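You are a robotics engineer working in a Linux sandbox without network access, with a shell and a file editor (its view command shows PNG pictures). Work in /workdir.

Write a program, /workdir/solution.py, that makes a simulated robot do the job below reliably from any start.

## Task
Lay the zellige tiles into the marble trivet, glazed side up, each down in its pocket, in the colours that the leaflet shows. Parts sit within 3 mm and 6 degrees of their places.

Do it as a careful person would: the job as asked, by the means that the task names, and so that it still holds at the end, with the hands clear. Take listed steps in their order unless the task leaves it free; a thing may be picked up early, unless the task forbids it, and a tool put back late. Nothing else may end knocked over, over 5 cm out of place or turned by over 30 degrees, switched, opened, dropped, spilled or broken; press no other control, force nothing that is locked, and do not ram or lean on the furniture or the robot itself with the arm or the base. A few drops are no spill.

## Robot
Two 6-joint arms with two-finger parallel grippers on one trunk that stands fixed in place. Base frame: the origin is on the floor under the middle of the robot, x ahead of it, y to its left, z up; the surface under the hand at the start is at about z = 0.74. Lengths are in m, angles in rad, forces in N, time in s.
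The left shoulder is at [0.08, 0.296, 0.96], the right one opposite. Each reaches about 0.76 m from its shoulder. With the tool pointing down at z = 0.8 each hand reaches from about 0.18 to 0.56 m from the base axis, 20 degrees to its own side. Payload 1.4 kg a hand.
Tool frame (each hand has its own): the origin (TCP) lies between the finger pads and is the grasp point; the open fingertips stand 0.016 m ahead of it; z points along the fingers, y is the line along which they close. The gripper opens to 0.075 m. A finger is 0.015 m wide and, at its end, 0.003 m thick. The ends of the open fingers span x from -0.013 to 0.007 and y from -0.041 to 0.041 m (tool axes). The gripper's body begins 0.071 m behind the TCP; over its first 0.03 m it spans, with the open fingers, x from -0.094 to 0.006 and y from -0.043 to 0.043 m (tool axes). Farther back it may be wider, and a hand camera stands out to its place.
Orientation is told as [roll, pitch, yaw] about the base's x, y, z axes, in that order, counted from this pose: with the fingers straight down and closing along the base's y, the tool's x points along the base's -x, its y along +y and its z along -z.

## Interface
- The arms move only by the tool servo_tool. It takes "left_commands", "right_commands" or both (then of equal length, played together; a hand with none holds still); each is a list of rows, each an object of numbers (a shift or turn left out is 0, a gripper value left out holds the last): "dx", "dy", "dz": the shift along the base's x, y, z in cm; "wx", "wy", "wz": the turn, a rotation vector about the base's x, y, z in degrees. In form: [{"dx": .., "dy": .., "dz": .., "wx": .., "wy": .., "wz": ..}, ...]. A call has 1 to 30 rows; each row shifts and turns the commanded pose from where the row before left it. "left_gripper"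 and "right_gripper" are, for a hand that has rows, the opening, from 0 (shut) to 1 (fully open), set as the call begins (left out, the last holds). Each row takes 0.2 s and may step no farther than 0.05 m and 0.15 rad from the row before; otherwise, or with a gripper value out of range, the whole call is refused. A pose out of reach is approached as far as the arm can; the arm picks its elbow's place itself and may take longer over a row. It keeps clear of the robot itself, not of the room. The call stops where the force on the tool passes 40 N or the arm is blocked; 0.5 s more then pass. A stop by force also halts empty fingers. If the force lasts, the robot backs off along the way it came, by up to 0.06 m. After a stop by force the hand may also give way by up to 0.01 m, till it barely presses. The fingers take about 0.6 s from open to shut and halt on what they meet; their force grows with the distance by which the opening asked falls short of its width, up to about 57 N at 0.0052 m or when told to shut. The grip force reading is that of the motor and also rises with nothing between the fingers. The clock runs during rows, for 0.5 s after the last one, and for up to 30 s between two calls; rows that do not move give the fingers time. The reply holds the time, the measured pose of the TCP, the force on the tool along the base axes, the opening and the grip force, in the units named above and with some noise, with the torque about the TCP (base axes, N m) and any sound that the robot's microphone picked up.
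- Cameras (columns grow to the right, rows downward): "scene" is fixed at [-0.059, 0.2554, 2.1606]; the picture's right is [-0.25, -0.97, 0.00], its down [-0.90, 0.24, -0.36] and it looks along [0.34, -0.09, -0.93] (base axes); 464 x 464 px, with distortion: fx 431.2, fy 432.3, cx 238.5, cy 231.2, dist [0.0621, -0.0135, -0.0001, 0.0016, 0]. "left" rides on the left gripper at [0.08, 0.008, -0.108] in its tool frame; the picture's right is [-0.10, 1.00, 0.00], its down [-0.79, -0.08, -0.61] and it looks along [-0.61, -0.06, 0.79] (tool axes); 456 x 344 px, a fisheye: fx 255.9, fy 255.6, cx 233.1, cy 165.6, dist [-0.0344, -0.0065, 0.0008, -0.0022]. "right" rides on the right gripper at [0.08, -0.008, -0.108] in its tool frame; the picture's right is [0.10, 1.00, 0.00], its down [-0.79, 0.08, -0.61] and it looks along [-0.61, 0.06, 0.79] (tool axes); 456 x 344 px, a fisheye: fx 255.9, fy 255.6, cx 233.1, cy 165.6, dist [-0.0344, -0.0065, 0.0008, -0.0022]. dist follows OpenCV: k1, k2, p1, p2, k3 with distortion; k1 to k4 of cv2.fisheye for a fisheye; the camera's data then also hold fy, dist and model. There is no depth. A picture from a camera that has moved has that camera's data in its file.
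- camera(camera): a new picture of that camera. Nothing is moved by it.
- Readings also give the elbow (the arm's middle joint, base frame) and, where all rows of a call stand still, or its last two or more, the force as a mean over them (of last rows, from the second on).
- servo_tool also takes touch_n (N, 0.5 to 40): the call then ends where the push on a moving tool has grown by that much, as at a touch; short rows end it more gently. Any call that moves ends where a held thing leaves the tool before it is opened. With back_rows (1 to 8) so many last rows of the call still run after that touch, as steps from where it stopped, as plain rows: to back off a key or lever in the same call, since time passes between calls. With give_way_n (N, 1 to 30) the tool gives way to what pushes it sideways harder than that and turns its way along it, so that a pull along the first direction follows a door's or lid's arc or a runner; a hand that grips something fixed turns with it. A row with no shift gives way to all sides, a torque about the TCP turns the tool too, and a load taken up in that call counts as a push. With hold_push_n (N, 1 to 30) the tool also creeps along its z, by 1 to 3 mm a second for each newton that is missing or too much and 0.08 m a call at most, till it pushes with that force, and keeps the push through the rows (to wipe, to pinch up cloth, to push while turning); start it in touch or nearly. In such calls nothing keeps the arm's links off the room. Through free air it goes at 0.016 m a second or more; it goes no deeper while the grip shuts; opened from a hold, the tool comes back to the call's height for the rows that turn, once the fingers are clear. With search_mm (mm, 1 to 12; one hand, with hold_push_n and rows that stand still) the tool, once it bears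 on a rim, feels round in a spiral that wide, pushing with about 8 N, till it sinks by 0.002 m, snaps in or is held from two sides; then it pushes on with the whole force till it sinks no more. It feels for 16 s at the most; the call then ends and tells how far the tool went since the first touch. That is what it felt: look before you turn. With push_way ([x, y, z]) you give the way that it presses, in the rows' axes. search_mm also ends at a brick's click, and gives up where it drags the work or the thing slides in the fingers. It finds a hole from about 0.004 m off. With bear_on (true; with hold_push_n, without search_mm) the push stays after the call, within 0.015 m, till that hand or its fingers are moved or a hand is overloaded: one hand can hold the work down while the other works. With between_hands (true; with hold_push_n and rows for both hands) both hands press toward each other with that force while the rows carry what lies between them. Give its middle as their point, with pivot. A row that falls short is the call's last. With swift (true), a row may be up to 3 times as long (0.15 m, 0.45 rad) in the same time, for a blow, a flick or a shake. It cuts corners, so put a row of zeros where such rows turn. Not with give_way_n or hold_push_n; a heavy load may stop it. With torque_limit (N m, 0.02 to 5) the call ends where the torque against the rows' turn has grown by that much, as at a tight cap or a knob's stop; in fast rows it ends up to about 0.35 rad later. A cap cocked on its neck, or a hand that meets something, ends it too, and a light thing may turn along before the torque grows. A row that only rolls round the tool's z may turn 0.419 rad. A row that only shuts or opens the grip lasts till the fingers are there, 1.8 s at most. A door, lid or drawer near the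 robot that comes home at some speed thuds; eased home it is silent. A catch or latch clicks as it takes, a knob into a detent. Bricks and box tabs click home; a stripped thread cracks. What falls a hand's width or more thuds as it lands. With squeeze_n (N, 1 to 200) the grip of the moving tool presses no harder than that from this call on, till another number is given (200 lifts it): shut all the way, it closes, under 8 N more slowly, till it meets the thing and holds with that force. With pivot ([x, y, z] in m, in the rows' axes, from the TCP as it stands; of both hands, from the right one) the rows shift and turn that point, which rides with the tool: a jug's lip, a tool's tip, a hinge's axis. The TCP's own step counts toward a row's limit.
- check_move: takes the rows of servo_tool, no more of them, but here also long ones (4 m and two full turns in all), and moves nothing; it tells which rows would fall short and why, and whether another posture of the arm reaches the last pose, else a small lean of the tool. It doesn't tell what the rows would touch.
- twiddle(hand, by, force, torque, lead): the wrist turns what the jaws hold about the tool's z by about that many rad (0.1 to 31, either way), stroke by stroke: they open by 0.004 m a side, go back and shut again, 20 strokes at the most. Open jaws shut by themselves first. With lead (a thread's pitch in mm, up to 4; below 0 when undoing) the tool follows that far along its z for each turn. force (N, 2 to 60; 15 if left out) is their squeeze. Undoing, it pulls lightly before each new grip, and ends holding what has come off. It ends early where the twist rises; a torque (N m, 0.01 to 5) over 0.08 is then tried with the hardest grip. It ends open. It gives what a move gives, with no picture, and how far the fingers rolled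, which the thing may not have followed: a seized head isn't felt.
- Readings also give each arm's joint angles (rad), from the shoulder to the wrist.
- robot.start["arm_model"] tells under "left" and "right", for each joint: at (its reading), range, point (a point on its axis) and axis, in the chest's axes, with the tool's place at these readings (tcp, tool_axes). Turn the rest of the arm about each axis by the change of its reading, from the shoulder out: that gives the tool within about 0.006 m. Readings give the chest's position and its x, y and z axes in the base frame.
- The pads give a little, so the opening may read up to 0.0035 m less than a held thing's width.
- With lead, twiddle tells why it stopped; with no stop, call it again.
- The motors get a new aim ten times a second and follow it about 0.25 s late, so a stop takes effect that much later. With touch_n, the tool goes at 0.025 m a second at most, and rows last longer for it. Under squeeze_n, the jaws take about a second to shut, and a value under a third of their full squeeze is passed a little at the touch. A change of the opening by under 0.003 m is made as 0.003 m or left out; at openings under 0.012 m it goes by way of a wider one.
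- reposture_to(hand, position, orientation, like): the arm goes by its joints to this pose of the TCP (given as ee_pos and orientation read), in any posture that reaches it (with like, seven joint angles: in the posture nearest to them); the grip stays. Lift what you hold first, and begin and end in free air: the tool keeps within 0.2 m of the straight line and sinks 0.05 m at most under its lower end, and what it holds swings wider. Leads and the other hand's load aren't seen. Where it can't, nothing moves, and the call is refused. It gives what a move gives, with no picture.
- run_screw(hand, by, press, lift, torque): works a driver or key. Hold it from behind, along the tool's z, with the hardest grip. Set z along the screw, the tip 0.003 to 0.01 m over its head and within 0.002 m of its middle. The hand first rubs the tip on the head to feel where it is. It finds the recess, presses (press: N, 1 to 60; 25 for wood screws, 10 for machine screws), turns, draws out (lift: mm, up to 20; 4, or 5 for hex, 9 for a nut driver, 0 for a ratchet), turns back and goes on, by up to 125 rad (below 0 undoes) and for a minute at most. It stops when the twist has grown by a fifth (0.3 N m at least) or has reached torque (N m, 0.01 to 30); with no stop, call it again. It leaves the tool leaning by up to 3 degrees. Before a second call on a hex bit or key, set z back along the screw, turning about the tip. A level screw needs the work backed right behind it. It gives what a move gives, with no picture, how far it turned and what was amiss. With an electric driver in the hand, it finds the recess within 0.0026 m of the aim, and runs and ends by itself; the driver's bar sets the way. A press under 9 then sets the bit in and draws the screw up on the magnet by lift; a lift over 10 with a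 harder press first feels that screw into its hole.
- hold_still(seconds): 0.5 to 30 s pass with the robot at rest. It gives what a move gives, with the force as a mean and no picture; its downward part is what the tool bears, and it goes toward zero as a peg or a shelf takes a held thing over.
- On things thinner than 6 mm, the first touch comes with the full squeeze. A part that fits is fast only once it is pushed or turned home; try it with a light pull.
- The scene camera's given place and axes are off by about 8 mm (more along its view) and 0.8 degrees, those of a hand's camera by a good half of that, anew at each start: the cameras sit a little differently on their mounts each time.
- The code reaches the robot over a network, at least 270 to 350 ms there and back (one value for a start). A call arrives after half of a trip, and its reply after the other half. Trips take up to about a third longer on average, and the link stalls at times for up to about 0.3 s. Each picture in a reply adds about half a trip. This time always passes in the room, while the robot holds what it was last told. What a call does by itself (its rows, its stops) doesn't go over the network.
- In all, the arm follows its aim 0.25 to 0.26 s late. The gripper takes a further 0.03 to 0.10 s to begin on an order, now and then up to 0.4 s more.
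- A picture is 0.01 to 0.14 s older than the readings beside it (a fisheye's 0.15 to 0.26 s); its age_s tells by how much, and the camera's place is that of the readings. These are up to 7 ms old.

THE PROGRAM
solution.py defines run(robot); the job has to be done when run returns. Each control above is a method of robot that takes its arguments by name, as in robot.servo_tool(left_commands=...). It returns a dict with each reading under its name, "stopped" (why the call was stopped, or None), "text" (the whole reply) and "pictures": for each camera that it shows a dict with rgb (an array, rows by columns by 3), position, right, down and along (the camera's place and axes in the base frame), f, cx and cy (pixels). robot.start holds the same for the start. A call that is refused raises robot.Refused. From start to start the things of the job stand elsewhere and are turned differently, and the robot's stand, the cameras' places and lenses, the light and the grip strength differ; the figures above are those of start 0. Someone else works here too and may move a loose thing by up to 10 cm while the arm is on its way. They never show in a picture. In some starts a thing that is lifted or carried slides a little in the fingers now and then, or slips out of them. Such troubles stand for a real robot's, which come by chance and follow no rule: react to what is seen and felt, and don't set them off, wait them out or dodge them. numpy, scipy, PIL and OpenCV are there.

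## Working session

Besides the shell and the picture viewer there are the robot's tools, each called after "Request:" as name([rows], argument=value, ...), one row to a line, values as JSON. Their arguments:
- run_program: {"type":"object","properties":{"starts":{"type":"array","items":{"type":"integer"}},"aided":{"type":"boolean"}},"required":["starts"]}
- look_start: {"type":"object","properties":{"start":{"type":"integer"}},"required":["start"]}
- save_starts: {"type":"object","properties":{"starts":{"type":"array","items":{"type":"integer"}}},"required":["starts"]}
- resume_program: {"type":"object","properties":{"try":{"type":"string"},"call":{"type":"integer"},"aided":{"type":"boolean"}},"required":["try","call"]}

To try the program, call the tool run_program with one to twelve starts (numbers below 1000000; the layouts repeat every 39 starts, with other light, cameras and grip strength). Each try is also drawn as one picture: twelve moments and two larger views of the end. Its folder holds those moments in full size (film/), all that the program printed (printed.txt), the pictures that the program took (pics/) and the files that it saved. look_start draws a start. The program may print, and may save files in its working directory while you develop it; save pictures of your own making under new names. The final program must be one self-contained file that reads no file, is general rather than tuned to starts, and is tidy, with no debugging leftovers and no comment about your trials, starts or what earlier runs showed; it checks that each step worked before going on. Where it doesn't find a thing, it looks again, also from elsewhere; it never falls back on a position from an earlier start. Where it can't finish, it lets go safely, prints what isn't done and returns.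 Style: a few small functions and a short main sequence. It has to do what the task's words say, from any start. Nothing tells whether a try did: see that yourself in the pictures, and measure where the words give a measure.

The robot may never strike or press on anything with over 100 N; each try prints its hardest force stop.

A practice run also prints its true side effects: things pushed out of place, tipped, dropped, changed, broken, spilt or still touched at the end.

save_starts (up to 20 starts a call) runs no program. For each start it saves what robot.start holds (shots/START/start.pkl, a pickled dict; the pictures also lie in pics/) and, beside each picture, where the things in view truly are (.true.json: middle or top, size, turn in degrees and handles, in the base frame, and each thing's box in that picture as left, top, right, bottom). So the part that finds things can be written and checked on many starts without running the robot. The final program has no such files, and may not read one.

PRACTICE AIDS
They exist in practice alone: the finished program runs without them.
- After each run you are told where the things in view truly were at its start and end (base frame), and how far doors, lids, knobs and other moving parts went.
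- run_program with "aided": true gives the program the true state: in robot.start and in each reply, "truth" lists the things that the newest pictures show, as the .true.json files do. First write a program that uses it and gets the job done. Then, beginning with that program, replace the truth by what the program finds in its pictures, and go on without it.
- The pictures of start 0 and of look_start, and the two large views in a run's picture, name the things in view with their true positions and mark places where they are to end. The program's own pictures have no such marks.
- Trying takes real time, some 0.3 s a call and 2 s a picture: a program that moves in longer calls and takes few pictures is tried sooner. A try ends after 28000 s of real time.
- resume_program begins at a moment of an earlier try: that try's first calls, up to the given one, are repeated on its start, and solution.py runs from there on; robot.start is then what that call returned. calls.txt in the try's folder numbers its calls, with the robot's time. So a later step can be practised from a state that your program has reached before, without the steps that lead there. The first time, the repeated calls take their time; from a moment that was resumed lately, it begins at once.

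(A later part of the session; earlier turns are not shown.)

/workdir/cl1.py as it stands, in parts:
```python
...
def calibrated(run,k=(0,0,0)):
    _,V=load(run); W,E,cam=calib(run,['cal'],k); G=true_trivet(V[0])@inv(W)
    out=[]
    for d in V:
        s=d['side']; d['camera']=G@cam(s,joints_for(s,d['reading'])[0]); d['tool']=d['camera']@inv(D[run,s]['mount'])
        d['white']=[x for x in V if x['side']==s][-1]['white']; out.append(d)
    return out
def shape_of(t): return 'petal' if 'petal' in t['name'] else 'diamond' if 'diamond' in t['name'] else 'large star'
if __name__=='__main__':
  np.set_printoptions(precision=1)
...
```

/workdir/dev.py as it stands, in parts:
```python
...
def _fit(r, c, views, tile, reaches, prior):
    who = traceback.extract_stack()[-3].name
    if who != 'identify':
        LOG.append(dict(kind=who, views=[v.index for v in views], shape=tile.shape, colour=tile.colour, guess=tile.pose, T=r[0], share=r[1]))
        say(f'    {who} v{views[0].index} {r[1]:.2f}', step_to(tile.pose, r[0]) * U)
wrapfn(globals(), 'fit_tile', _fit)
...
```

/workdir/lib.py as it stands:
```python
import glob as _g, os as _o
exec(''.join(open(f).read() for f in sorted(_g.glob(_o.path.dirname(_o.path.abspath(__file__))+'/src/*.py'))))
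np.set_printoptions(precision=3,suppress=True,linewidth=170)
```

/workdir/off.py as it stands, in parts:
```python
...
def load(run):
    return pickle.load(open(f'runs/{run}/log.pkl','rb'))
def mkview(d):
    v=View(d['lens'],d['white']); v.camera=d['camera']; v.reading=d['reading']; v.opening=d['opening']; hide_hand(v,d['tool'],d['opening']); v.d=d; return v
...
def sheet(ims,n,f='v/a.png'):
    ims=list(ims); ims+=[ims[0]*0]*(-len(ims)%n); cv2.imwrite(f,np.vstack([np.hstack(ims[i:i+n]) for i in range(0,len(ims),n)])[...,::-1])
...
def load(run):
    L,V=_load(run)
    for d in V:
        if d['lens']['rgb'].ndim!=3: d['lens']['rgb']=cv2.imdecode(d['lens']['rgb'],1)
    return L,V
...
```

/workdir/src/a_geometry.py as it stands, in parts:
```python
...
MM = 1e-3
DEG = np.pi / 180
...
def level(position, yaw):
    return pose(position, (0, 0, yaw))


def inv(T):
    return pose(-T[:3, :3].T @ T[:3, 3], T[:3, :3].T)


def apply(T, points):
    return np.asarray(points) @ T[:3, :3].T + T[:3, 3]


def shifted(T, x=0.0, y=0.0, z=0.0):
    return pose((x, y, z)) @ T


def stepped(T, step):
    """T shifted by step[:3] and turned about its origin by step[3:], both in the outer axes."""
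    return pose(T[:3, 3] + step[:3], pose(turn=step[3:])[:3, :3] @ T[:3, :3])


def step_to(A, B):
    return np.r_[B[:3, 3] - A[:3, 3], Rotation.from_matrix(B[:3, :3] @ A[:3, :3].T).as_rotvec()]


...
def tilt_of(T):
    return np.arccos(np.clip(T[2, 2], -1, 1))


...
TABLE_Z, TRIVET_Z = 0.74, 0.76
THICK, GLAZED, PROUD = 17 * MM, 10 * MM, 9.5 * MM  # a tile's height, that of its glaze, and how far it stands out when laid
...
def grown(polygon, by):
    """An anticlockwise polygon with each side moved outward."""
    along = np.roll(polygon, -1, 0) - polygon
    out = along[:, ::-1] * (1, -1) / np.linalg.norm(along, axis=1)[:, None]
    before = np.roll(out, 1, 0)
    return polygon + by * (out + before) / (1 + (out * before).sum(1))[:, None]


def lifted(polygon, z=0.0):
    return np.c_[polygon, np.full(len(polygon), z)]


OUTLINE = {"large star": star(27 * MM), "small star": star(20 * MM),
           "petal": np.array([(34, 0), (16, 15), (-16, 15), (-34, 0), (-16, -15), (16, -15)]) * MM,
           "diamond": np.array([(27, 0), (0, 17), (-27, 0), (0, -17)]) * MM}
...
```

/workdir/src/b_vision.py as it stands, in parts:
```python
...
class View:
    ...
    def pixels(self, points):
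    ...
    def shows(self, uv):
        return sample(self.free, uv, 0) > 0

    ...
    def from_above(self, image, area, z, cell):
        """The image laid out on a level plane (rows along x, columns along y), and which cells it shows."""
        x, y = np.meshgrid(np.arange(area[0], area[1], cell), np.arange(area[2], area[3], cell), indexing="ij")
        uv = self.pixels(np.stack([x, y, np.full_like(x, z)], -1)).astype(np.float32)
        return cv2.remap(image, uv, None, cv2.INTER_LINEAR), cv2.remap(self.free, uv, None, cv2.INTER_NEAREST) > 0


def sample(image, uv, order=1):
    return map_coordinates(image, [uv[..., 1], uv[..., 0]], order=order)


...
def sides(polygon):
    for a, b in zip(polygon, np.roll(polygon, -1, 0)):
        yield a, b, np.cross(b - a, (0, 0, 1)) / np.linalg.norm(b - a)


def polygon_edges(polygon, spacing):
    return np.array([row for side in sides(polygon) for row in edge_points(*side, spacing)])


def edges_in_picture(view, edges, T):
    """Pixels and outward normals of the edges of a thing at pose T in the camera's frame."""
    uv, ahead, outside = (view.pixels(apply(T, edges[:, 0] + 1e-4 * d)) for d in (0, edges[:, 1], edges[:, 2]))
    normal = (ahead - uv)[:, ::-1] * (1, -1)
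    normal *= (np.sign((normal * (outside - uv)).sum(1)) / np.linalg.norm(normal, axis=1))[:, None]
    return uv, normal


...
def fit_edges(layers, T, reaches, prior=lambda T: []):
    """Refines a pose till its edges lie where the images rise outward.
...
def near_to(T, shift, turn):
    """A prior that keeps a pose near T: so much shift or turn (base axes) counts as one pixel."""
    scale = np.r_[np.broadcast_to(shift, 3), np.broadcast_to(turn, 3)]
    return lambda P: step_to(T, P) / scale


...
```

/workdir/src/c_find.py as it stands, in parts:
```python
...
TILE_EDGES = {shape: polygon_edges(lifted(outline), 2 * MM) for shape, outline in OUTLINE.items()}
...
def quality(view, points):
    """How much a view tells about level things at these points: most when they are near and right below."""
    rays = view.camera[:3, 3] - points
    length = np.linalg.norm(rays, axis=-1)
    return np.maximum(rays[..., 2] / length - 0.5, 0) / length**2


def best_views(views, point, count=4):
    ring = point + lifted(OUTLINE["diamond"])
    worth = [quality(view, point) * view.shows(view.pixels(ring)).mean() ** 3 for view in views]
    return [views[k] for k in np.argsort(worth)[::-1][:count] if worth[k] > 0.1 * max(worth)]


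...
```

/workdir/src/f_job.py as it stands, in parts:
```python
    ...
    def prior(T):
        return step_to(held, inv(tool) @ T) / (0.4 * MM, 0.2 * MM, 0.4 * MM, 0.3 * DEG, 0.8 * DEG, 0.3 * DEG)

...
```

View /workdir/v/a.png

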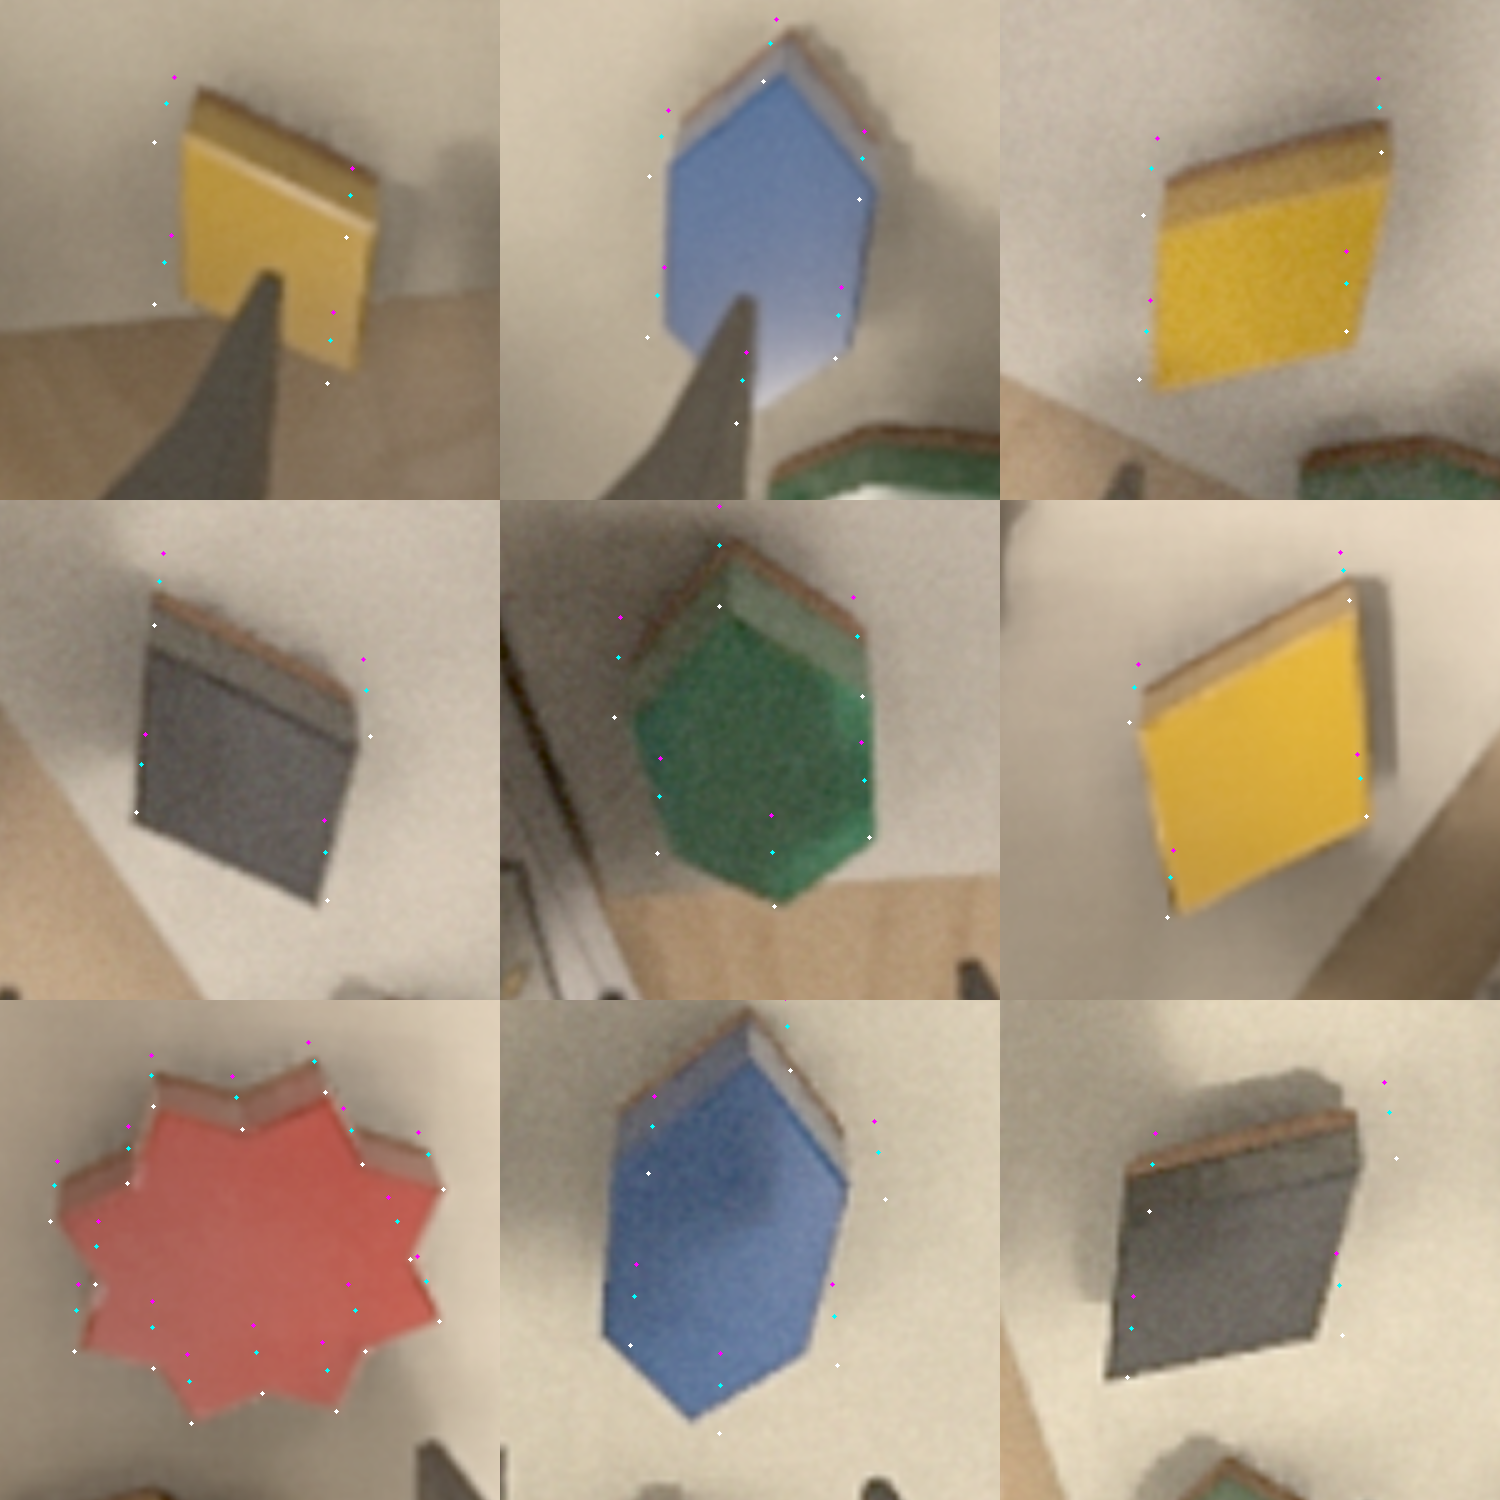

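```bash
cd /workdir && cat > cl3.py <<'E'
from cl1 import *
# cache of close views with colour and flat fit by far edges only
def far_edges(shape,T,view):
    eye=apply(inv(T),view.camera[:3,3]); e=TILE_EDGES[shape]; ray=eye-e[:,0]
    return e[(ray*e[:,2]).sum(1)/ray[:,2]<0.12]
def colour_of(v,sh,T0):
    r,g,b=np.median([sample(v.logs[...,k],v.pixels(apply(T0,TILE_EDGES[sh][:,0]*.5))) for k in range(3)],axis=1)
    return 'red' if 'star' in sh else ('blue' if b>g else 'green') if sh=='petal' else ('yellow' if g-b>.4 else 'black')
if __name__=='__main__':
  CL=[]
  for run in DATA:
    for d in calibrated(run,(.02,.0125,0)):
        if d['tag']!='close': continue
        t=d['tile']; v=mkview(d); sh=shape_of(t)
        if not any(x['centre']==t['centre'] for x in d['truth']): continue
        T0=level((*t['centre'][:2],.757 if t['centre'][2]<.75 else .765 if t['tilt']<2 else t['centre'][2]+.008),t['yaw']*DEG); c=colour_of(v,sh,T0)
        F,share=fit_edges(lambda T:[(v,v.contrast[c],far_edges(sh,T,v))],T0,(10,6,3,2),near_to(T0,(5*MM,5*MM,.01*MM),(.01*DEG,.01*DEG,10*DEG)))
        CL.append(dict(d=d,shape=sh,colour=c,T0=T0,F=F,share=share,tilt=t['tilt'],run=run))
  pickle.dump(CL,open('close.pkl','wb'))
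  rows=[]
  for c in CL:
    if c['tilt']>2 or 'star' in c['shape']: continue
    v=mkview(c['d']); T=c['F']; eye=apply(inv(T),v.camera[:3,3])
    for a,b,n in sides(lifted(OUTLINE[c['shape']])):
        ray=eye-(a+b)/2; slope=ray@n/ray[2]
        if slope>.35:
            z=np.arange(8,-26,-.1)*MM; pts=np.linspace(a*.8+b*.2,a*.2+b*.8,14)[:,None]+z[None,:,None]*[0,0,1]
            uv=v.pixels(apply(T,pts)).astype(np.float32); p=cv2.remap(np.float32(v.lens['rgb']),uv,None,cv2.INTER_CUBIC).mean(0)
            rows.append((c['colour'],slope,p))
  rows.sort(key=lambda r:r[:2]); im=np.array([(r[2]/r[2].max()).clip(0,1)**.6*255 for r in rows]); im=np.repeat(np.repeat(im,8,0),2,1).astype(np.uint8)
  for z in (0,10,17): im[::4,int((8+z)*20)]=(255,0,255)
  for i,r in enumerate(rows): 
    if i%3==0: cv2.putText(im,f'{r[1]:.2f}',(2,i*8+8),0,.35,(255,255,255))
  cv2.imwrite('v/a.png',im[...,::-1]); print(len(CL),im.shape,np.round([c['share'] for c in CL],1))
E
python3 cl3.py
```

```text
75 (328, 680, 3) [1.  1.  1.  0.7 1.  0.7 0.7 0.7 0.9 0.8 0.9 1.  1.  1.  1.  0.7 0.7 0.7 0.9 0.7 0.9 0.8 0.6 0.9 1.  0.9 1.  1.  0.6 0.8 0.9 0.9 0.6 1.  0.8 0.7 1.  1.  0.5 1.  1.  1.  0.8 1.  1.  1.  0.9 0.6 0.8
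 1.  0.8 1.  0.8 0.9 0.7 0.9 0.7 0.9 1.  1.  0.7 0.8 0.5 0.7 1.  1.  1.  1.  0.9 0.8 1.  0.7 0.7 1.  0.7]
```

View /workdir/v/a.png

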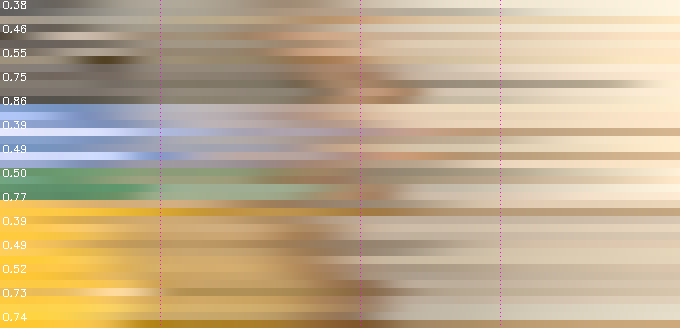

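```bash
cd /workdir && cat > cl4.py <<'E'
from cl3 import *
import time
CL=pickle.load(open('close.pkl','rb'))
for c in CL: c['v']=mkview(c['d'])
def rings(shape,par):
    return [polygon_edges(lifted(OUTLINE[shape]),3*MM)]
def make_rings(shape,top=.5,fl=9.3,inset=3.):
    base=polygon_edges(lifted(grown(OUTLINE[shape],-top*MM)),3*MM)
    return base,[base[:,0]+(0,0,-fl*MM),base[:,0]-(inset-top)*MM*base[:,2]+(0,0,-THICK)]
PAR=dict(top=.5,fl=9.3,inset=3.,pw=.5,img='sq',tan=1.5,mix=0)
def prep(v,colour):
    rgb=v.rgb/np.float32(v.d['white'])
    im={'sq':np.sqrt(rgb.clip(0))*150,'lin':rgb*100,'log':v.logs*50}[PAR['img']]
    return np.dstack([im,v.contrast[colour]]).astype(np.float32)
def match_tile(view,image,R,T,reach):
    edges,lower=R
    uv,normal=edges_in_picture(view,edges,T)
    out=np.maximum.accumulate([0*uv[:,0]]+[((view.pixels(apply(T,p))-uv)*normal).sum(1) for p in lower])
    steps=np.arange(-reach-1,reach+1.01,.5)
    at=uv[:,None]+normal[:,None]*(out[...,None]+steps)[...,None]
    along=normal[:,None,::-1]*(1,-1)*PAR['tan']
    vals=sum(cv2.remap(image,np.float32(at+k*along).reshape(-1,len(steps),2),None,cv2.INTER_LINEAR) for k in (-1,0,1)).reshape(3,len(uv),len(steps),-1)/3
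    rise=vals[:,:,2:]-vals[:,:,:-2]
    g=np.linalg.norm(rise[...,:3],axis=-1)+PAR['mix']*rise[...,3]
    S=(g.clip(0)**PAR['pw']).mean(0)
    best=S[:,1:-1].argmax(1)+1
    a,b,c=(S[np.arange(len(uv)),best+k] for k in (-1,0,1))
    offset=(steps[best+1]+.25*(a-c)/np.minimum(a-2*b+c,-1e-6)).clip(-reach-1,reach+1)
    visible=view.shows(uv-2*normal)&view.shows(uv+(out[2,:,None]+2)*normal)
    found=visible&(b>=a)&(b>=c)&(b>3**PAR['pw'])
    return view,edges[found,0],(uv+normal*offset[:,None])[found],normal[found],visible.sum()
def fit2(views,shape,colour,T,reaches,prior):
    R=make_rings(shape,PAR['top'],PAR['fl'],PAR['inset']); ims=[prep(v,colour) for v in views]
    for reach in reaches:
        matches=[match_tile(v,im,R,T,reach) for v,im in zip(views,ims)]
        count=sum(len(m[1]) for m in matches)
        if count<12: return T,0
        def misses(T): return np.concatenate([((view.pixels(apply(T,points))-goal)*normal).sum(1) for view,points,goal,normal,_ in matches]+[prior(T)])
        for _ in range(3):
            miss=misses(T); slopes=np.array([misses(stepped(T,d))-miss for d in 1e-5*np.eye(6)]).T/1e-5
            weight=1/(1+(miss/(.25*reach))**2); weight[count:]=1
            T=stepped(T,-np.linalg.solve(slopes.T*weight@slopes+np.eye(6),slopes.T*weight@miss))
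    return T,(abs(misses(T)[:count])<.55*reach).sum()/sum(m[4] for m in matches)
def trial(show=False,**kw):
    old=dict(PAR); PAR.update(kw); rng=np.random.default_rng(0); R=[];TT=[];ims=[]
    for c in CL:
        g=stepped(c['T0'],np.r_[rng.normal(0,1.5*MM,3),0,0,rng.normal(0,2*DEG)])
        T,sh=fit2([c['v']],c['shape'],c['colour'],g,(10,6,4,3,2),near_to(g,3*MM,10*DEG))
        (R if c['tilt']<2 else TT).append(np.r_[step_to(c['T0'],T)*U,sh] if c['tilt']<2 else (c['tilt'],tilt_of(T)/DEG,sh*10))
        c['T']=T
    R=np.array(R); tl=np.hypot(R[:,3],R[:,4]); print(kw,'med',np.median(R,0),'sd',R.std(0),'tilt50/90/max',np.percentile(tl,[50,90,100]),'minshare %.2f'%R[:,6].min())
    if show: print(np.array(TT).T)
    PAR.update(old)
if __name__=='__main__':
    trial(True)
    for kw in [dict(img='lin'),dict(img='log'),dict(pw=.3),dict(pw=1),dict(mix=1),dict(top=.3),dict(top=.7),dict(fl=8.5),dict(fl=10),dict(inset=2.2),dict(inset=3.8),dict(tan=2.5)]: trial(**kw)
E
time python3 cl4.py
```

```text
{} med [-0.4  0.1  1.1 -0.8 -1.2  0.2  0.9] sd [2.2 2.  1.3 6.3 6.2 1.7 0.1] tilt50/90/max [ 3.9 18.6 22. ] minshare 0.47
[[36.  19.  15.  22.  24.  11.  14.  11.  25.  90.  14.  12. ]
 [24.  15.8  5.9 15.5 18.8  5.9 13.2  8.4  7.5 13.4 14.6  7.7]
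 [ 8.8  6.8  8.1  8.7  8.5 10.   7.1  9.2  9.   4.   7.9  9.2]]
{'img': 'lin'} med [-0.1  0.2  1.4 -0.9 -1.4  0.2  0.9] sd [2.1 1.9 1.4 5.5 5.1 1.6 0.1] tilt50/90/max [ 3.7 12.  22.5] minshare 0.47
{'img': 'log'} med [ 0.1  0.1  0.6 -0.5 -1.2  0.1  0.9] sd [2.2 1.9 1.3 6.1 5.8 1.5 0.1] tilt50/90/max [ 4.8 14.1 23.2] minshare 0.58
{'pw': 0.3} med [-0.3  0.1  1.  -0.6 -1.2  0.2  0.9] sd [2.2 1.9 1.3 6.1 5.2 1.7 0.1] tilt50/90/max [ 4.  15.5 21.7] minshare 0.47
{'pw': 1} med [-0.5  0.1  1.  -0.5 -1.2  0.   0.9] sd [2.2 2.  1.3 6.4 7.3 1.8 0.1] tilt50/90/max [ 5.2 19.2 29. ] minshare 0.47
{'mix': 1} med [-0.3  0.   0.6 -0.7 -1.3  0.1  1. ] sd [2.1 1.8 1.1 5.1 5.3 1.  0.1] tilt50/90/max [ 3.7 13.7 21.7] minshare 0.71
{'top': 0.3} med [-0.   0.3  0.1 -0.8 -1.   0.1  0.9] sd [2.1 1.9 1.2 6.6 6.7 1.8 0.1] tilt50/90/max [ 4.4 19.3 24.6] minshare 0.65
{'top': 0.7} med [-0.3  0.   1.4 -0.5 -1.2  0.3  0.9] sd [2.2 2.  1.4 5.7 4.8 1.6 0.1] tilt50/90/max [ 4.3 11.6 22.8] minshare 0.56
{'fl': 8.5} med [-0.3  0.2  1.  -0.5 -1.1  0.1  0.9] sd [2.2 1.9 1.3 6.  5.2 1.7 0.1] tilt50/90/max [ 4.2 14.2 21.2] minshare 0.57
{'fl': 10} med [-0.4  0.   0.9 -0.6 -1.4  0.2  0.9] sd [2.2 1.9 1.4 6.5 6.5 1.7 0.1] tilt50/90/max [ 4.1 17.9 27.1] minshare 0.60
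{'inset': 2.2} med [ 0.2  0.1  0.8 -0.1 -0.8  0.1  0.9] sd [2.1 1.7 1.3 5.5 4.4 1.3 0.1] tilt50/90/max [ 3.8 11.5 21.4] minshare 0.60
{'inset': 3.8} med [-0.6  0.5  1.  -0.8 -1.5  0.1  0.9] sd [2.2 2.1 1.3 6.9 7.  1.7 0.1] tilt50/90/max [ 4.7 20.8 27.1] minshare 0.47
{'tan': 2.5} med [-0.5  0.1  0.9 -0.4 -1.3  0.1  0.9] sd [2.2 2.  1.3 6.2 6.  1.6 0.1] tilt50/90/max [ 4.4 16.3 21.8] minshare 0.50
real	0m24.615s
user	0m20.535s
sys	0m2.845s
```

```bash
cd /workdir && cat > cl5.py <<'E'
from cl4 import *
def wire(v,shape,T,size=100,k=3,label=''):
    c=v.pixels(T[:3,3]); M=np.array([[k,0,k*(size/2-c[0])],[0,k,k*(size/2-c[1])]]); im=cv2.warpAffine((255*(np.float32(v.lens['rgb'])/255)**.6).astype(np.uint8),M,(size*k,size*k),flags=cv2.INTER_CUBIC)
    e,lower=make_rings(shape,PAR['top'],PAR['fl'],PAR['inset']); uv,n=edges_in_picture(v,e,T)
    for pts,col in ((e[:,0],(255,255,255)),(lower[0],(0,255,255)),(lower[1],(255,0,255))):
        q=v.pixels(apply(T,pts)); q=q[((q-uv)*n).sum(1)>=0]
        for p in (q-c+size/2)*k: cv2.circle(im,(int(round(p[0])),int(round(p[1]))),1,col,-1)
    cv2.putText(im,label,(3,14),0,.5,(255,255,255)); return im
if __name__=='__main__':
    PAR.update(mix=1,img='lin',inset=2.2,top=.4); trial(True)
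    bad=sorted(CL,key=lambda c:-abs(tilt_of(c['T'])/DEG-c['tilt']))[:15]
    sheet([wire(c['v'],c['shape'],c['T'],label=f"{c['tilt']} est {tilt_of(c['T'])/DEG:.0f}") for c in bad],5)
E
python3 cl5.py
```

```text
{} med [ 0.2  0.2  0.3 -0.5 -0.4  0.2  1. ] sd [2.  1.6 1.1 5.2 3.2 0.9 0.1] tilt50/90/max [ 3.   9.8 21.6] minshare 0.79
[[36.  19.  15.  22.  24.  11.  14.  11.  25.  90.  14.  12. ]
 [20.4 15.9  8.1 20.8  9.1  5.8 15.1  5.3 12.1 14.2 14.9  4.7]
 [ 8.1  7.6  9.8  9.3  7.5 10.   9.   7.1  9.5  5.   8.3 10. ]]
```

View /workdir/v/a.png

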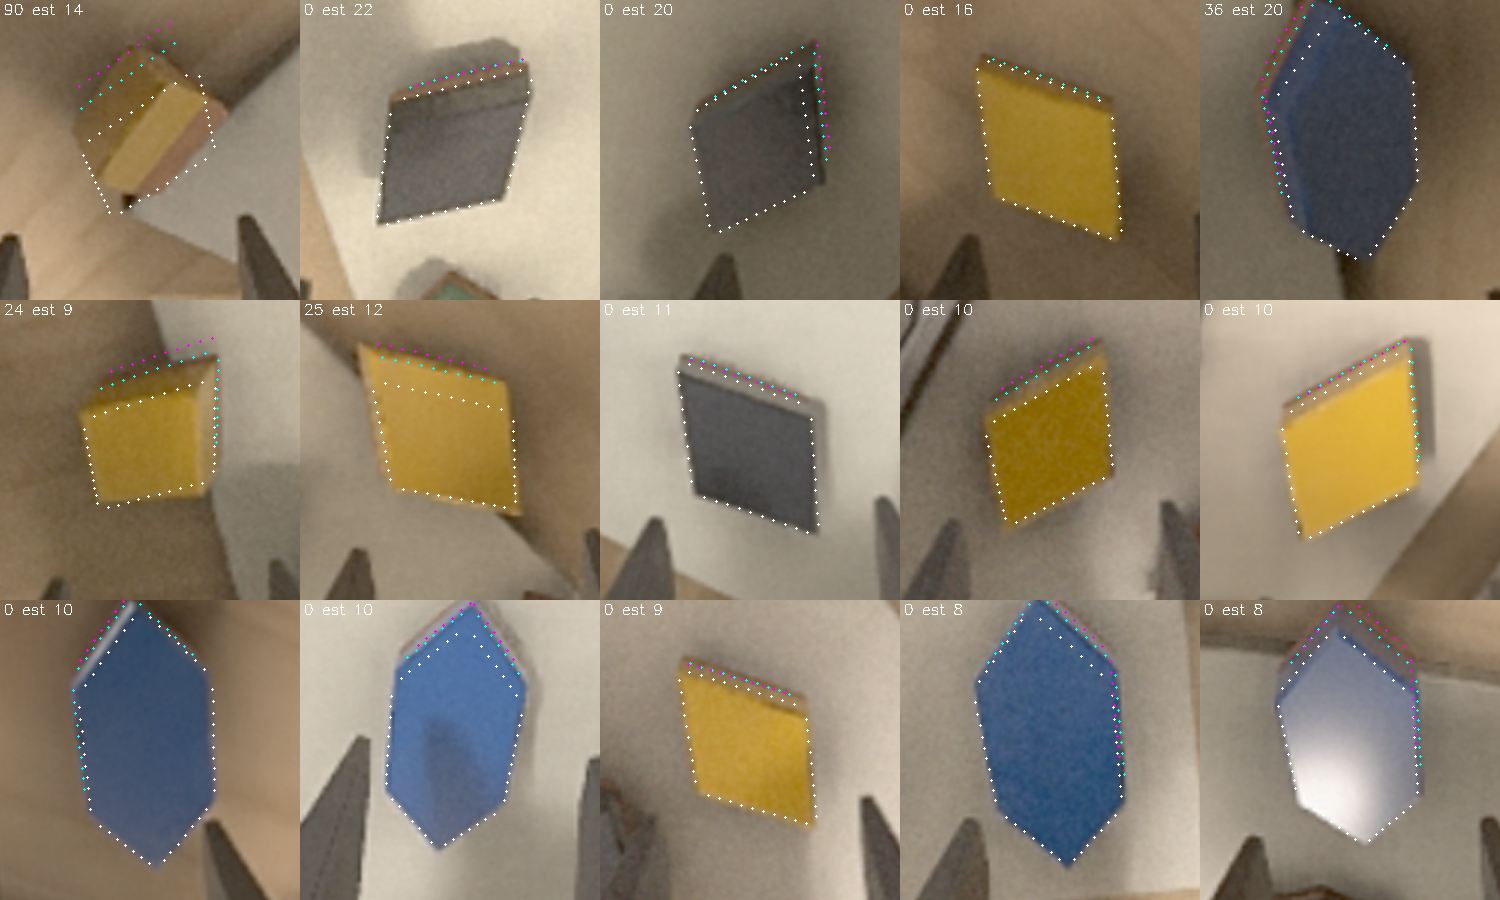

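```bash
cd /workdir && cat > mv1.py <<'E'
from cl5 import *
import os
PAR.update(mix=1,img='lin',inset=2.2,top=.4)
if not os.path.exists('surv.pkl'):
    pickle.dump({run:[d for d in calibrated(run,(.02,.0125,0)) if d['tag']=='survey'] for run in DATA},open('surv.pkl','wb'))
SV={run:[mkview(d) for d in ds] for run,ds in pickle.load(open('surv.pkl','rb')).items()}
_cache={}
_prep=prep
def prepc(v,c):
    if (id(v),c) not in _cache:
        if len(_cache)>60: _cache.clear()
        _cache[id(v),c]=_prep(v,c)
    return _cache[id(v),c]
def fit3(views,shape,colour,T,reaches,prior,slack=1.2*MM):
    R=make_rings(shape,PAR['top'],PAR['fl'],PAR['inset']); ims=[prepc(v,colour) for v in views]; n=len(views)
    D=np.zeros((n,3))
    for reach in reaches:
        matches=[match_tile(v,im,R,shifted(T,*d),reach) for v,im,d in zip(views,ims,D)]
        count=sum(len(m[1]) for m in matches)
        if count<12: return T,0
        def one(m,T): view,points,goal,normal,_=m; return ((view.pixels(apply(T,points))-goal)*normal).sum(1)
        for _ in range(2):
            J=np.zeros((count+6+3*n,6+3*n)); r=np.zeros(len(J)); i=0
            for k,m in enumerate(matches):
                Tk=shifted(T,*D[k]); e=one(m,Tk); s=np.array([one(m,stepped(Tk,d))-e for d in 1e-5*np.eye(6)]).T/1e-5
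                J[i:i+len(e),:6]=s; J[i:i+len(e),6+3*k:9+3*k]=s[:,:3]; r[i:i+len(e)]=e; i+=len(e)
            r[i:i+6]=prior(T); J[i:i+6,:6]=np.array([prior(stepped(T,d))-prior(T) for d in 1e-5*np.eye(6)]).T/1e-5
            r[i+6:]=D.ravel()/slack; J[i+6:,6:]=np.eye(3*n)/slack
            w=1/(1+(r/(.25*reach))**2); w[count:]=1
            st=-np.linalg.solve(J.T*w@J+np.eye(6+3*n),J.T*w@r); T=stepped(T,st[:6]); D+=st[6:].reshape(-1,3)
    r=r+J@st
    return T,(abs(r[:count])<.55*reach).sum()/sum(m[4] for m in matches)
def run_trial(label,close=False,nv=4,slack=1.2*MM,pt=15,reaches=(6,4,3,2,2)):
    rng=np.random.default_rng(0); R=[];TT=[]
    for c in CL:
        g=stepped(c['T0'],np.r_[rng.normal(0,1.5*MM,3),0,0,rng.normal(0,2*DEG)])
        vs=best_views(SV[c['run']],g[:3,3],nv)+[c['v']]*close
        T,sh=fit3(vs,c['shape'],c['colour'],g,reaches,near_to(g,5*MM,pt*DEG),slack); c['T']=T; c['vs']=vs
        (R if c['tilt']<2 else TT).append(np.r_[step_to(c['T0'],T)*U,sh] if c['tilt']<2 else (c['tilt'],tilt_of(T)/DEG,sh*10,T[2,3]*1e3-750))
    R=np.array(R); tl=np.hypot(R[:,3],R[:,4]); print(label,'med',np.median(R,0),'sd',R.std(0),'tilt50/90/max',np.percentile(tl,[50,90,100]),'minshare %.2f'%R[:,6].min())
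    print('   ',np.array(TT).T[1])
    return TT
if __name__=='__main__':
    TT=run_trial('rigid',slack=1e-6); print(np.array(TT).T[0])
    run_trial('slack'); run_trial('slack.4',slack=.4*MM); run_trial('6',nv=6,slack=.4*MM); run_trial('close',close=True,slack=.4*MM)
E
time python3 mv1.py
```

```text
rigid med [-0.4 -0.4 -1.5  0.6  0.   0.4  0.8] sd [2.4 1.9 2.9 4.5 6.4 1.6 0.1] tilt50/90/max [ 4.  13.3 25.2] minshare 0.56
    [ 5.7 18.1 16.9 10.5 19.7  7.1 18.4  8.5  2.6 19.7  9.9  9. ]
[36. 19. 15. 22. 24. 11. 14. 11. 25. 90. 14. 12.]
slack med [-0.5 -0.2 -0.6  0.7  0.2  0.3  1. ] sd [2.  0.9 1.9 3.8 5.6 1.4 0.1] tilt50/90/max [ 3.9 10.4 20.1] minshare 0.71
    [ 9.5 19.9 11.1 11.1 20.5 10.7 18.8 10.2  1.8 20.2 10.7 11.2]
slack.4 med [-0.3 -0.2 -1.   0.1  0.5  0.4  0.9] sd [2.4 1.6 2.6 4.2 7.1 1.5 0.1] tilt50/90/max [ 3.9 15.4 22.6] minshare 0.54
    [ 8.1 18.1 13.9 11.1 19.8  9.2 17.6  9.4  3.3 25.4  8.5  9.5]
6 med [-0.3 -0.2 -1.   0.3  0.3  0.4  0.9] sd [2.4 1.6 2.6 4.2 7.1 1.5 0.1] tilt50/90/max [ 3.9 15.4 22.6] minshare 0.54
    [ 8.1 18.1 13.9 11.1 19.8  9.2 18.3  9.4  3.3 25.4  8.5  9.5]
close med [ 0.  -0.1 -0.6 -0.7 -0.6  0.1  0.8] sd [2.  1.4 1.6 3.1 3.3 0.7 0.1] tilt50/90/max [ 2.8  7.2 15.4] minshare 0.54
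    [ 3.7 21.5  8.  18.8 18.7  7.3 17.2  8.2  5.3  9.4 13.2  8.8]
real	0m22.173s
user	0m19.210s
sys	0m2.368s
```

```bash
cd /workdir && cat > mv2.py <<'E'
from mv1 import *
run_trial('rigid',slack=1e-6)
bad=sorted([c for c in CL if c['tilt']<80],key=lambda c:-abs(tilt_of(c['T'])/DEG-c['tilt']))[:8]
ims=[]
for c in bad:
    row=[wire(v,c['shape'],c['T'],size=75,k=3,label=f"{c['tilt']} est {tilt_of(c['T'])/DEG:.0f}") for v in c['vs'][:3]]; ims+=row+[row[0]*0]*(3-len(row))
    print(c['T0'][:2,3]*1e3,[ (v.camera[:3,3]-c['T0'][:3,3])*1e3 for v in c['vs']])
sheet(ims,6)
E
python3 mv2.py
```

```text
rigid med [-0.4 -0.4 -1.5  0.6  0.   0.4  0.8] sd [2.4 1.9 2.9 4.5 6.4 1.6 0.1] tilt50/90/max [ 4.  13.3 25.2] minshare 0.56
    [ 5.7 18.1 16.9 10.5 19.7  7.1 18.4  8.5  2.6 19.7  9.9  9. ]
[360. 364.] [array([-31.7, 117. , 248.4]), array([-161.4,  108.3,  295.1]), array([ -17.6, -203.2,  244.2]), array([-148.5, -208.6,  291.1])]
[ 465. -440.] [array([-108.2,  -15.3,  246.4]), array([-237.3,  -18.6,  296.4])]
[358. 303.] [array([-22.3, 173.4, 244.6]), array([-141. , -150.7,  288.9]), array([-150.4,  166.7,  290. ]), array([ -10.4, -147. ,  240.6])]
[ 465. -340.] [array([-119.3, -127.8,  248.5]), array([-122.1,  192.9,  244.7]), array([-253.4,  191.3,  294.2])]
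[465. 500.] [array([-134. ,  -26.1,  239.1])]
[ 503. -361.] [array([-139.2,  -97.6,  251.2]), array([-148. ,  221.3,  246.6]), array([-275.2,  218.8,  296.8])]
[ 515. -540.] [array([-151.2,   81.4,  251.2])]
[ 465. -440.] [array([-123.4,  -16.6,  247.3]), array([-251.8,  -16.8,  295.2]), array([-127. ,  302.5,  244.5])]
```

View /workdir/v/a.png

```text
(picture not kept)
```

```bash
cd /workdir && cat > cl6.py <<'E'
from cl5 import *
PAR.update(mix=1,img='lin',inset=2.2,top=.4); trial()
rows=[]
for c in CL:
    r=c['v'].camera[:3,3]-c['T0'][:3,3]; th=np.arccos(r[2]/np.linalg.norm(r))/DEG
    if c['tilt']<2: rows.append((th,tilt_of(c['T'])/DEG,(c['T']-c['T0'])[2,3]*1e3,c['shape'][0]))
rows.sort()
print(' '.join(f'{a:.0f}{s}:{b:.0f}/{z:.0f}' for a,b,z,s in rows))
E
python3 cl6.py
```

```text
{} med [ 0.2  0.2  0.3 -0.5 -0.4  0.2  1. ] sd [2.  1.6 1.1 5.2 3.2 0.9 0.1] tilt50/90/max [ 3.   9.8 21.6] minshare 0.79
22d:0/-0 23d:3/0 23d:7/-1 23d:1/-0 24p:6/1 25p:8/-0 25p:10/1 25p:6/3 25d:16/2 26p:4/1 26d:10/0 27d:4/-1 27d:11/1 27p:5/-1 27p:4/0 28d:9/-1 28p:2/0 28p:10/2 29p:3/0 30d:2/-1 30p:2/1 31d:10/1 31p:1/1 32p:1/-2 32l:4/-0 33p:3/0 33d:2/2 33d:5/2 33d:2/-1 34p:5/3 34p:4/1 34d:2/-1 34l:3/0 34d:1/1 34d:6/0 34d:20/2 35d:1/1 35p:5/2 35l:3/-1 35d:4/0 36p:5/-2 37d:3/-1 37p:0/1 38p:5/-0 38d:1/1 39d:2/-1 41p:2/-0 42d:3/2 42d:0/1 43d:3/0 43d:4/2 43d:1/1 43d:22/-0 43d:1/-0 43p:2/0 44d:4/-1 45d:1/-1 45d:1/0 45p:8/-2 45p:2/-2 47d:2/1 52p:1/-1 55p:1/1
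```

```bash
cd /workdir && cat > cem.py <<'E'
from cl5 import *
Q=dict(top=.4,fl=9.3,inset=2.4,g0=12.,lam=1.,sep=3.,N=160,rounds=12,c0=10.,pt=12,pz=3,floor=0.,sp=3,wt=1.)
def layers_of(v,colour):
    return np.dstack([v.rgb/np.float32(v.d['white'])*100,v.contrast[colour]]).astype(np.float32)
def rings_of(shape):
    e=polygon_edges(lifted(grown(OUTLINE[shape],-Q['top']*MM)),Q['sp']*MM)
    return e,np.array([e[:,0],e[:,0]+(0,0,-Q['fl']*MM),e[:,0]-(Q['inset']-Q['top'])*MM*e[:,2]+(0,0,-THICK)])
def at(image,uv): return cv2.remap(image,np.float32(uv).reshape(-1,uv.shape[-2],2),None,cv2.INTER_LINEAR).reshape(*uv.shape[:-1],-1)
def evidence(view,image,E,T,steps,d):
    edges,rings=E
    uv0,normal=edges_in_picture(view,edges,T)
    pts=rings@T[:3,:3].T
    R=Rotation.from_rotvec(steps[:,3:]).as_matrix()
    uv=view.pixels((pts.reshape(-1,3)@R.transpose(0,2,1)).reshape(len(R),*pts.shape)+(T[:3,3]+steps[:,:3])[:,None,None])
    out=np.maximum.accumulate(((uv-uv[:,:1])*normal).sum(-1),axis=1)
    uv=uv[:,:1]+out[...,None]*normal
    w=np.clip(np.diff(out,axis=1,prepend=-9)/Q['sep'],0,1)
    a,b=at(image,uv-d*normal),at(image,uv+d*normal)
    g=np.linalg.norm((b-a)[...,:3],axis=-1); g=(g/(g+Q['g0'])-Q['floor'])*w
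    c=np.maximum(b[:,1,:,3],b[:,2,:,3])-a[:,0,:,3]; c=c/(abs(c)+Q['c0'])
    m=uv.mean(0); vis=view.shows(m[0]-2*normal)&view.shows(m[2]+2*normal)
    return (g.sum(1)+Q['lam']*c)[:,vis]
def cem(views,shape,colour,T,spread,seed=0):
    rng=np.random.default_rng(seed); E=rings_of(shape); ims=[layers_of(v,colour) for v in views]
    mean,cov=np.zeros(6),np.diag(np.square(spread))
    for d in np.geomspace(3,1,Q['rounds']):
        steps=rng.multivariate_normal(mean,cov,Q['N'])
        s=np.concatenate([evidence(v,im,E,T,steps,d) for v,im in zip(views,ims)],1).mean(1)-.01*Q['wt']*np.square(steps/spread).sum(1)
        best=steps[np.argsort(-s)[:Q['N']//8]]
        cov=.7*(best-mean).T@(best-mean)/len(best)+.2*cov; mean=best.mean(0)
    return stepped(T,mean),s.max()
def ctrial(show=False,**kw):
    old=dict(Q); Q.update(kw); rng=np.random.default_rng(0); R=[];TT=[]; t0=time.time()
    for c in CL:
        r=c['v'].camera[:3,3]-c['T0'][:3,3]; c['th']=np.arccos(r[2]/np.linalg.norm(r))/DEG
        g=stepped(c['T0'],np.r_[rng.normal(0,1.5*MM,3),0,0,rng.normal(0,2*DEG)])
        T,sh=cem([c['v']],c['shape'],c['colour'],g,np.array([3*MM,3*MM,Q['pz']*MM,Q['pt']*DEG,Q['pt']*DEG,4*DEG])); c['T']=T
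        (R if c['tilt']<2 else TT).append(np.r_[step_to(c['T0'],T)*U,sh,c['th']] if c['tilt']<2 else (c['tilt'],tilt_of(T)/DEG,c['th']))
    R=np.array(R); tl=np.hypot(R[:,3],R[:,4]); TT=np.array(TT); ok=TT[:,0]<80
    print(kw,'z %.1f±%.1f'%(R[:,2].mean(),R[:,2].std()),'tilt50/90/max',np.percentile(tl,[50,90,100]),'obl',np.percentile(tl[R[:,7]>36],[50,90,100]),'tilted err',np.sort(abs(TT[ok,0]-TT[ok,1])).round().astype(int),'%.2fs'%((time.time()-t0)/len(CL)))
    if show: print(TT.T)
    Q.update(old)
if __name__=='__main__':
    ctrial(True)
    for kw in [dict(g0=5),dict(g0=30),dict(lam=.3),dict(lam=2),dict(sep=5),dict(sep=2),dict(floor=.15),dict(N=400),dict(rounds=20),dict(wt=3)]: ctrial(**kw)
E
time python3 cem.py
```

```text
{} z 1.1±1.7 tilt50/90/max [ 9.8 16.2 28.7] obl [ 7.2 10.3 12.2] tilted err [ 2  2  4  4  6  6  7  7 17 18 19] 0.04s
[[36.  19.  15.  22.  24.  11.  14.  11.  25.  90.  14.  12. ]
 [19.2 26.1 13.  26.2 28.1  5.  20.3  8.8  5.5 18.8 21.5 29.9]
 [37.2 27.7 38.4 33.9 41.  33.2 29.6 41.6 32.3 44.3 34.  26.4]]
{'g0': 5} z 1.1±1.8 tilt50/90/max [12.4 20.  34.9] obl [ 9.5 12.8 15.7] tilted err [ 2  3  4  6  8  8  8  9 20 26 29] 0.04s
{'g0': 30} z 1.0±1.4 tilt50/90/max [ 8.  13.5 16.3] obl [ 5.9  9.  11.6] tilted err [ 1  1  2  2  4  5  6  6  6  6 18] 0.04s
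{'lam': 0.3} z 1.2±1.7 tilt50/90/max [10.1 17.8 28.4] obl [ 8.1 11.  12.5] tilted err [ 1  2  2  4  4  7  7  8  8 18 31] 0.04s
{'lam': 2} z 0.9±1.6 tilt50/90/max [ 9.7 15.4 29.5] obl [ 7.  10.1 10.5] tilted err [ 2  2  3  4  4  7  7  7 17 17 19] 0.04s
{'sep': 5} z 1.1±1.4 tilt50/90/max [ 8.3 13.8 30.4] obl [ 5.5  9.4 10. ] tilted err [ 1  1  2  4  5  7  8  8  8 11 18] 0.03s
{'sep': 2} z 1.0±1.7 tilt50/90/max [10.3 15.2 18.5] obl [ 8.8 12.6 13.7] tilted err [ 1  3  3  4  5  6  7  8 11 16 30] 0.04s
{'floor': 0.15} z 1.0±1.5 tilt50/90/max [ 8.3 14.2 20.5] obl [6.1 9.3 9.7] tilted err [ 1  2  2  2  3  4  5  6  7  7 18] 0.04s
{'N': 400} z 1.1±1.7 tilt50/90/max [ 9.7 17.4 29.1] obl [ 7.2 10.1 10.2] tilted err [ 2  2  3  4  4  5  6  7  7  7 18] 0.10s
{'rounds': 20} z 1.1±1.8 tilt50/90/max [10.2 18.1 32.6] obl [ 8.2 10.6 11.1] tilted err [ 2  2  3  4  4  6  7  7  8 17 18] 0.06s
{'wt': 3} z 0.5±1.3 tilt50/90/max [ 8.1 13.6 17. ] obl [5.9 9.3 9.4] tilted err [ 1  2  2  3  4  5  6  6  8 12 19] 0.03s
real	0m38.597s
user	0m36.321s
sys	0m2.354s
```

```bash
cd /workdir && cat > mos.py <<'E'
from off import *
S=pickle.load(open('surv.pkl','rb')); ims=[]
for run in list(S)[:6]:
    tot=1e-6; acc=0; cell=2.5*MM; A=(0.10,0.85,-0.75,0.78)
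    x,y=np.meshgrid(np.arange(*A[:2],cell),np.arange(*A[2:],cell),indexing='ij')
    for d in S[run]:
        v=mkview(d); im,sh=v.from_above(v.rgb/np.float32(d['white']),A,TRIVET_Z,cell); w=(sh*quality(v,np.stack([x,y,0*x+TRIVET_Z],-1)))**3
        tot=tot+w; acc=acc+im*w[...,None]
    ims.append((np.clip(acc/tot[...,None]*.8,0,1)**.8*255).astype(np.uint8)[::-1,::-1])
sheet(ims,2)
E
python3 mos.py
```

```text
(no output)
```

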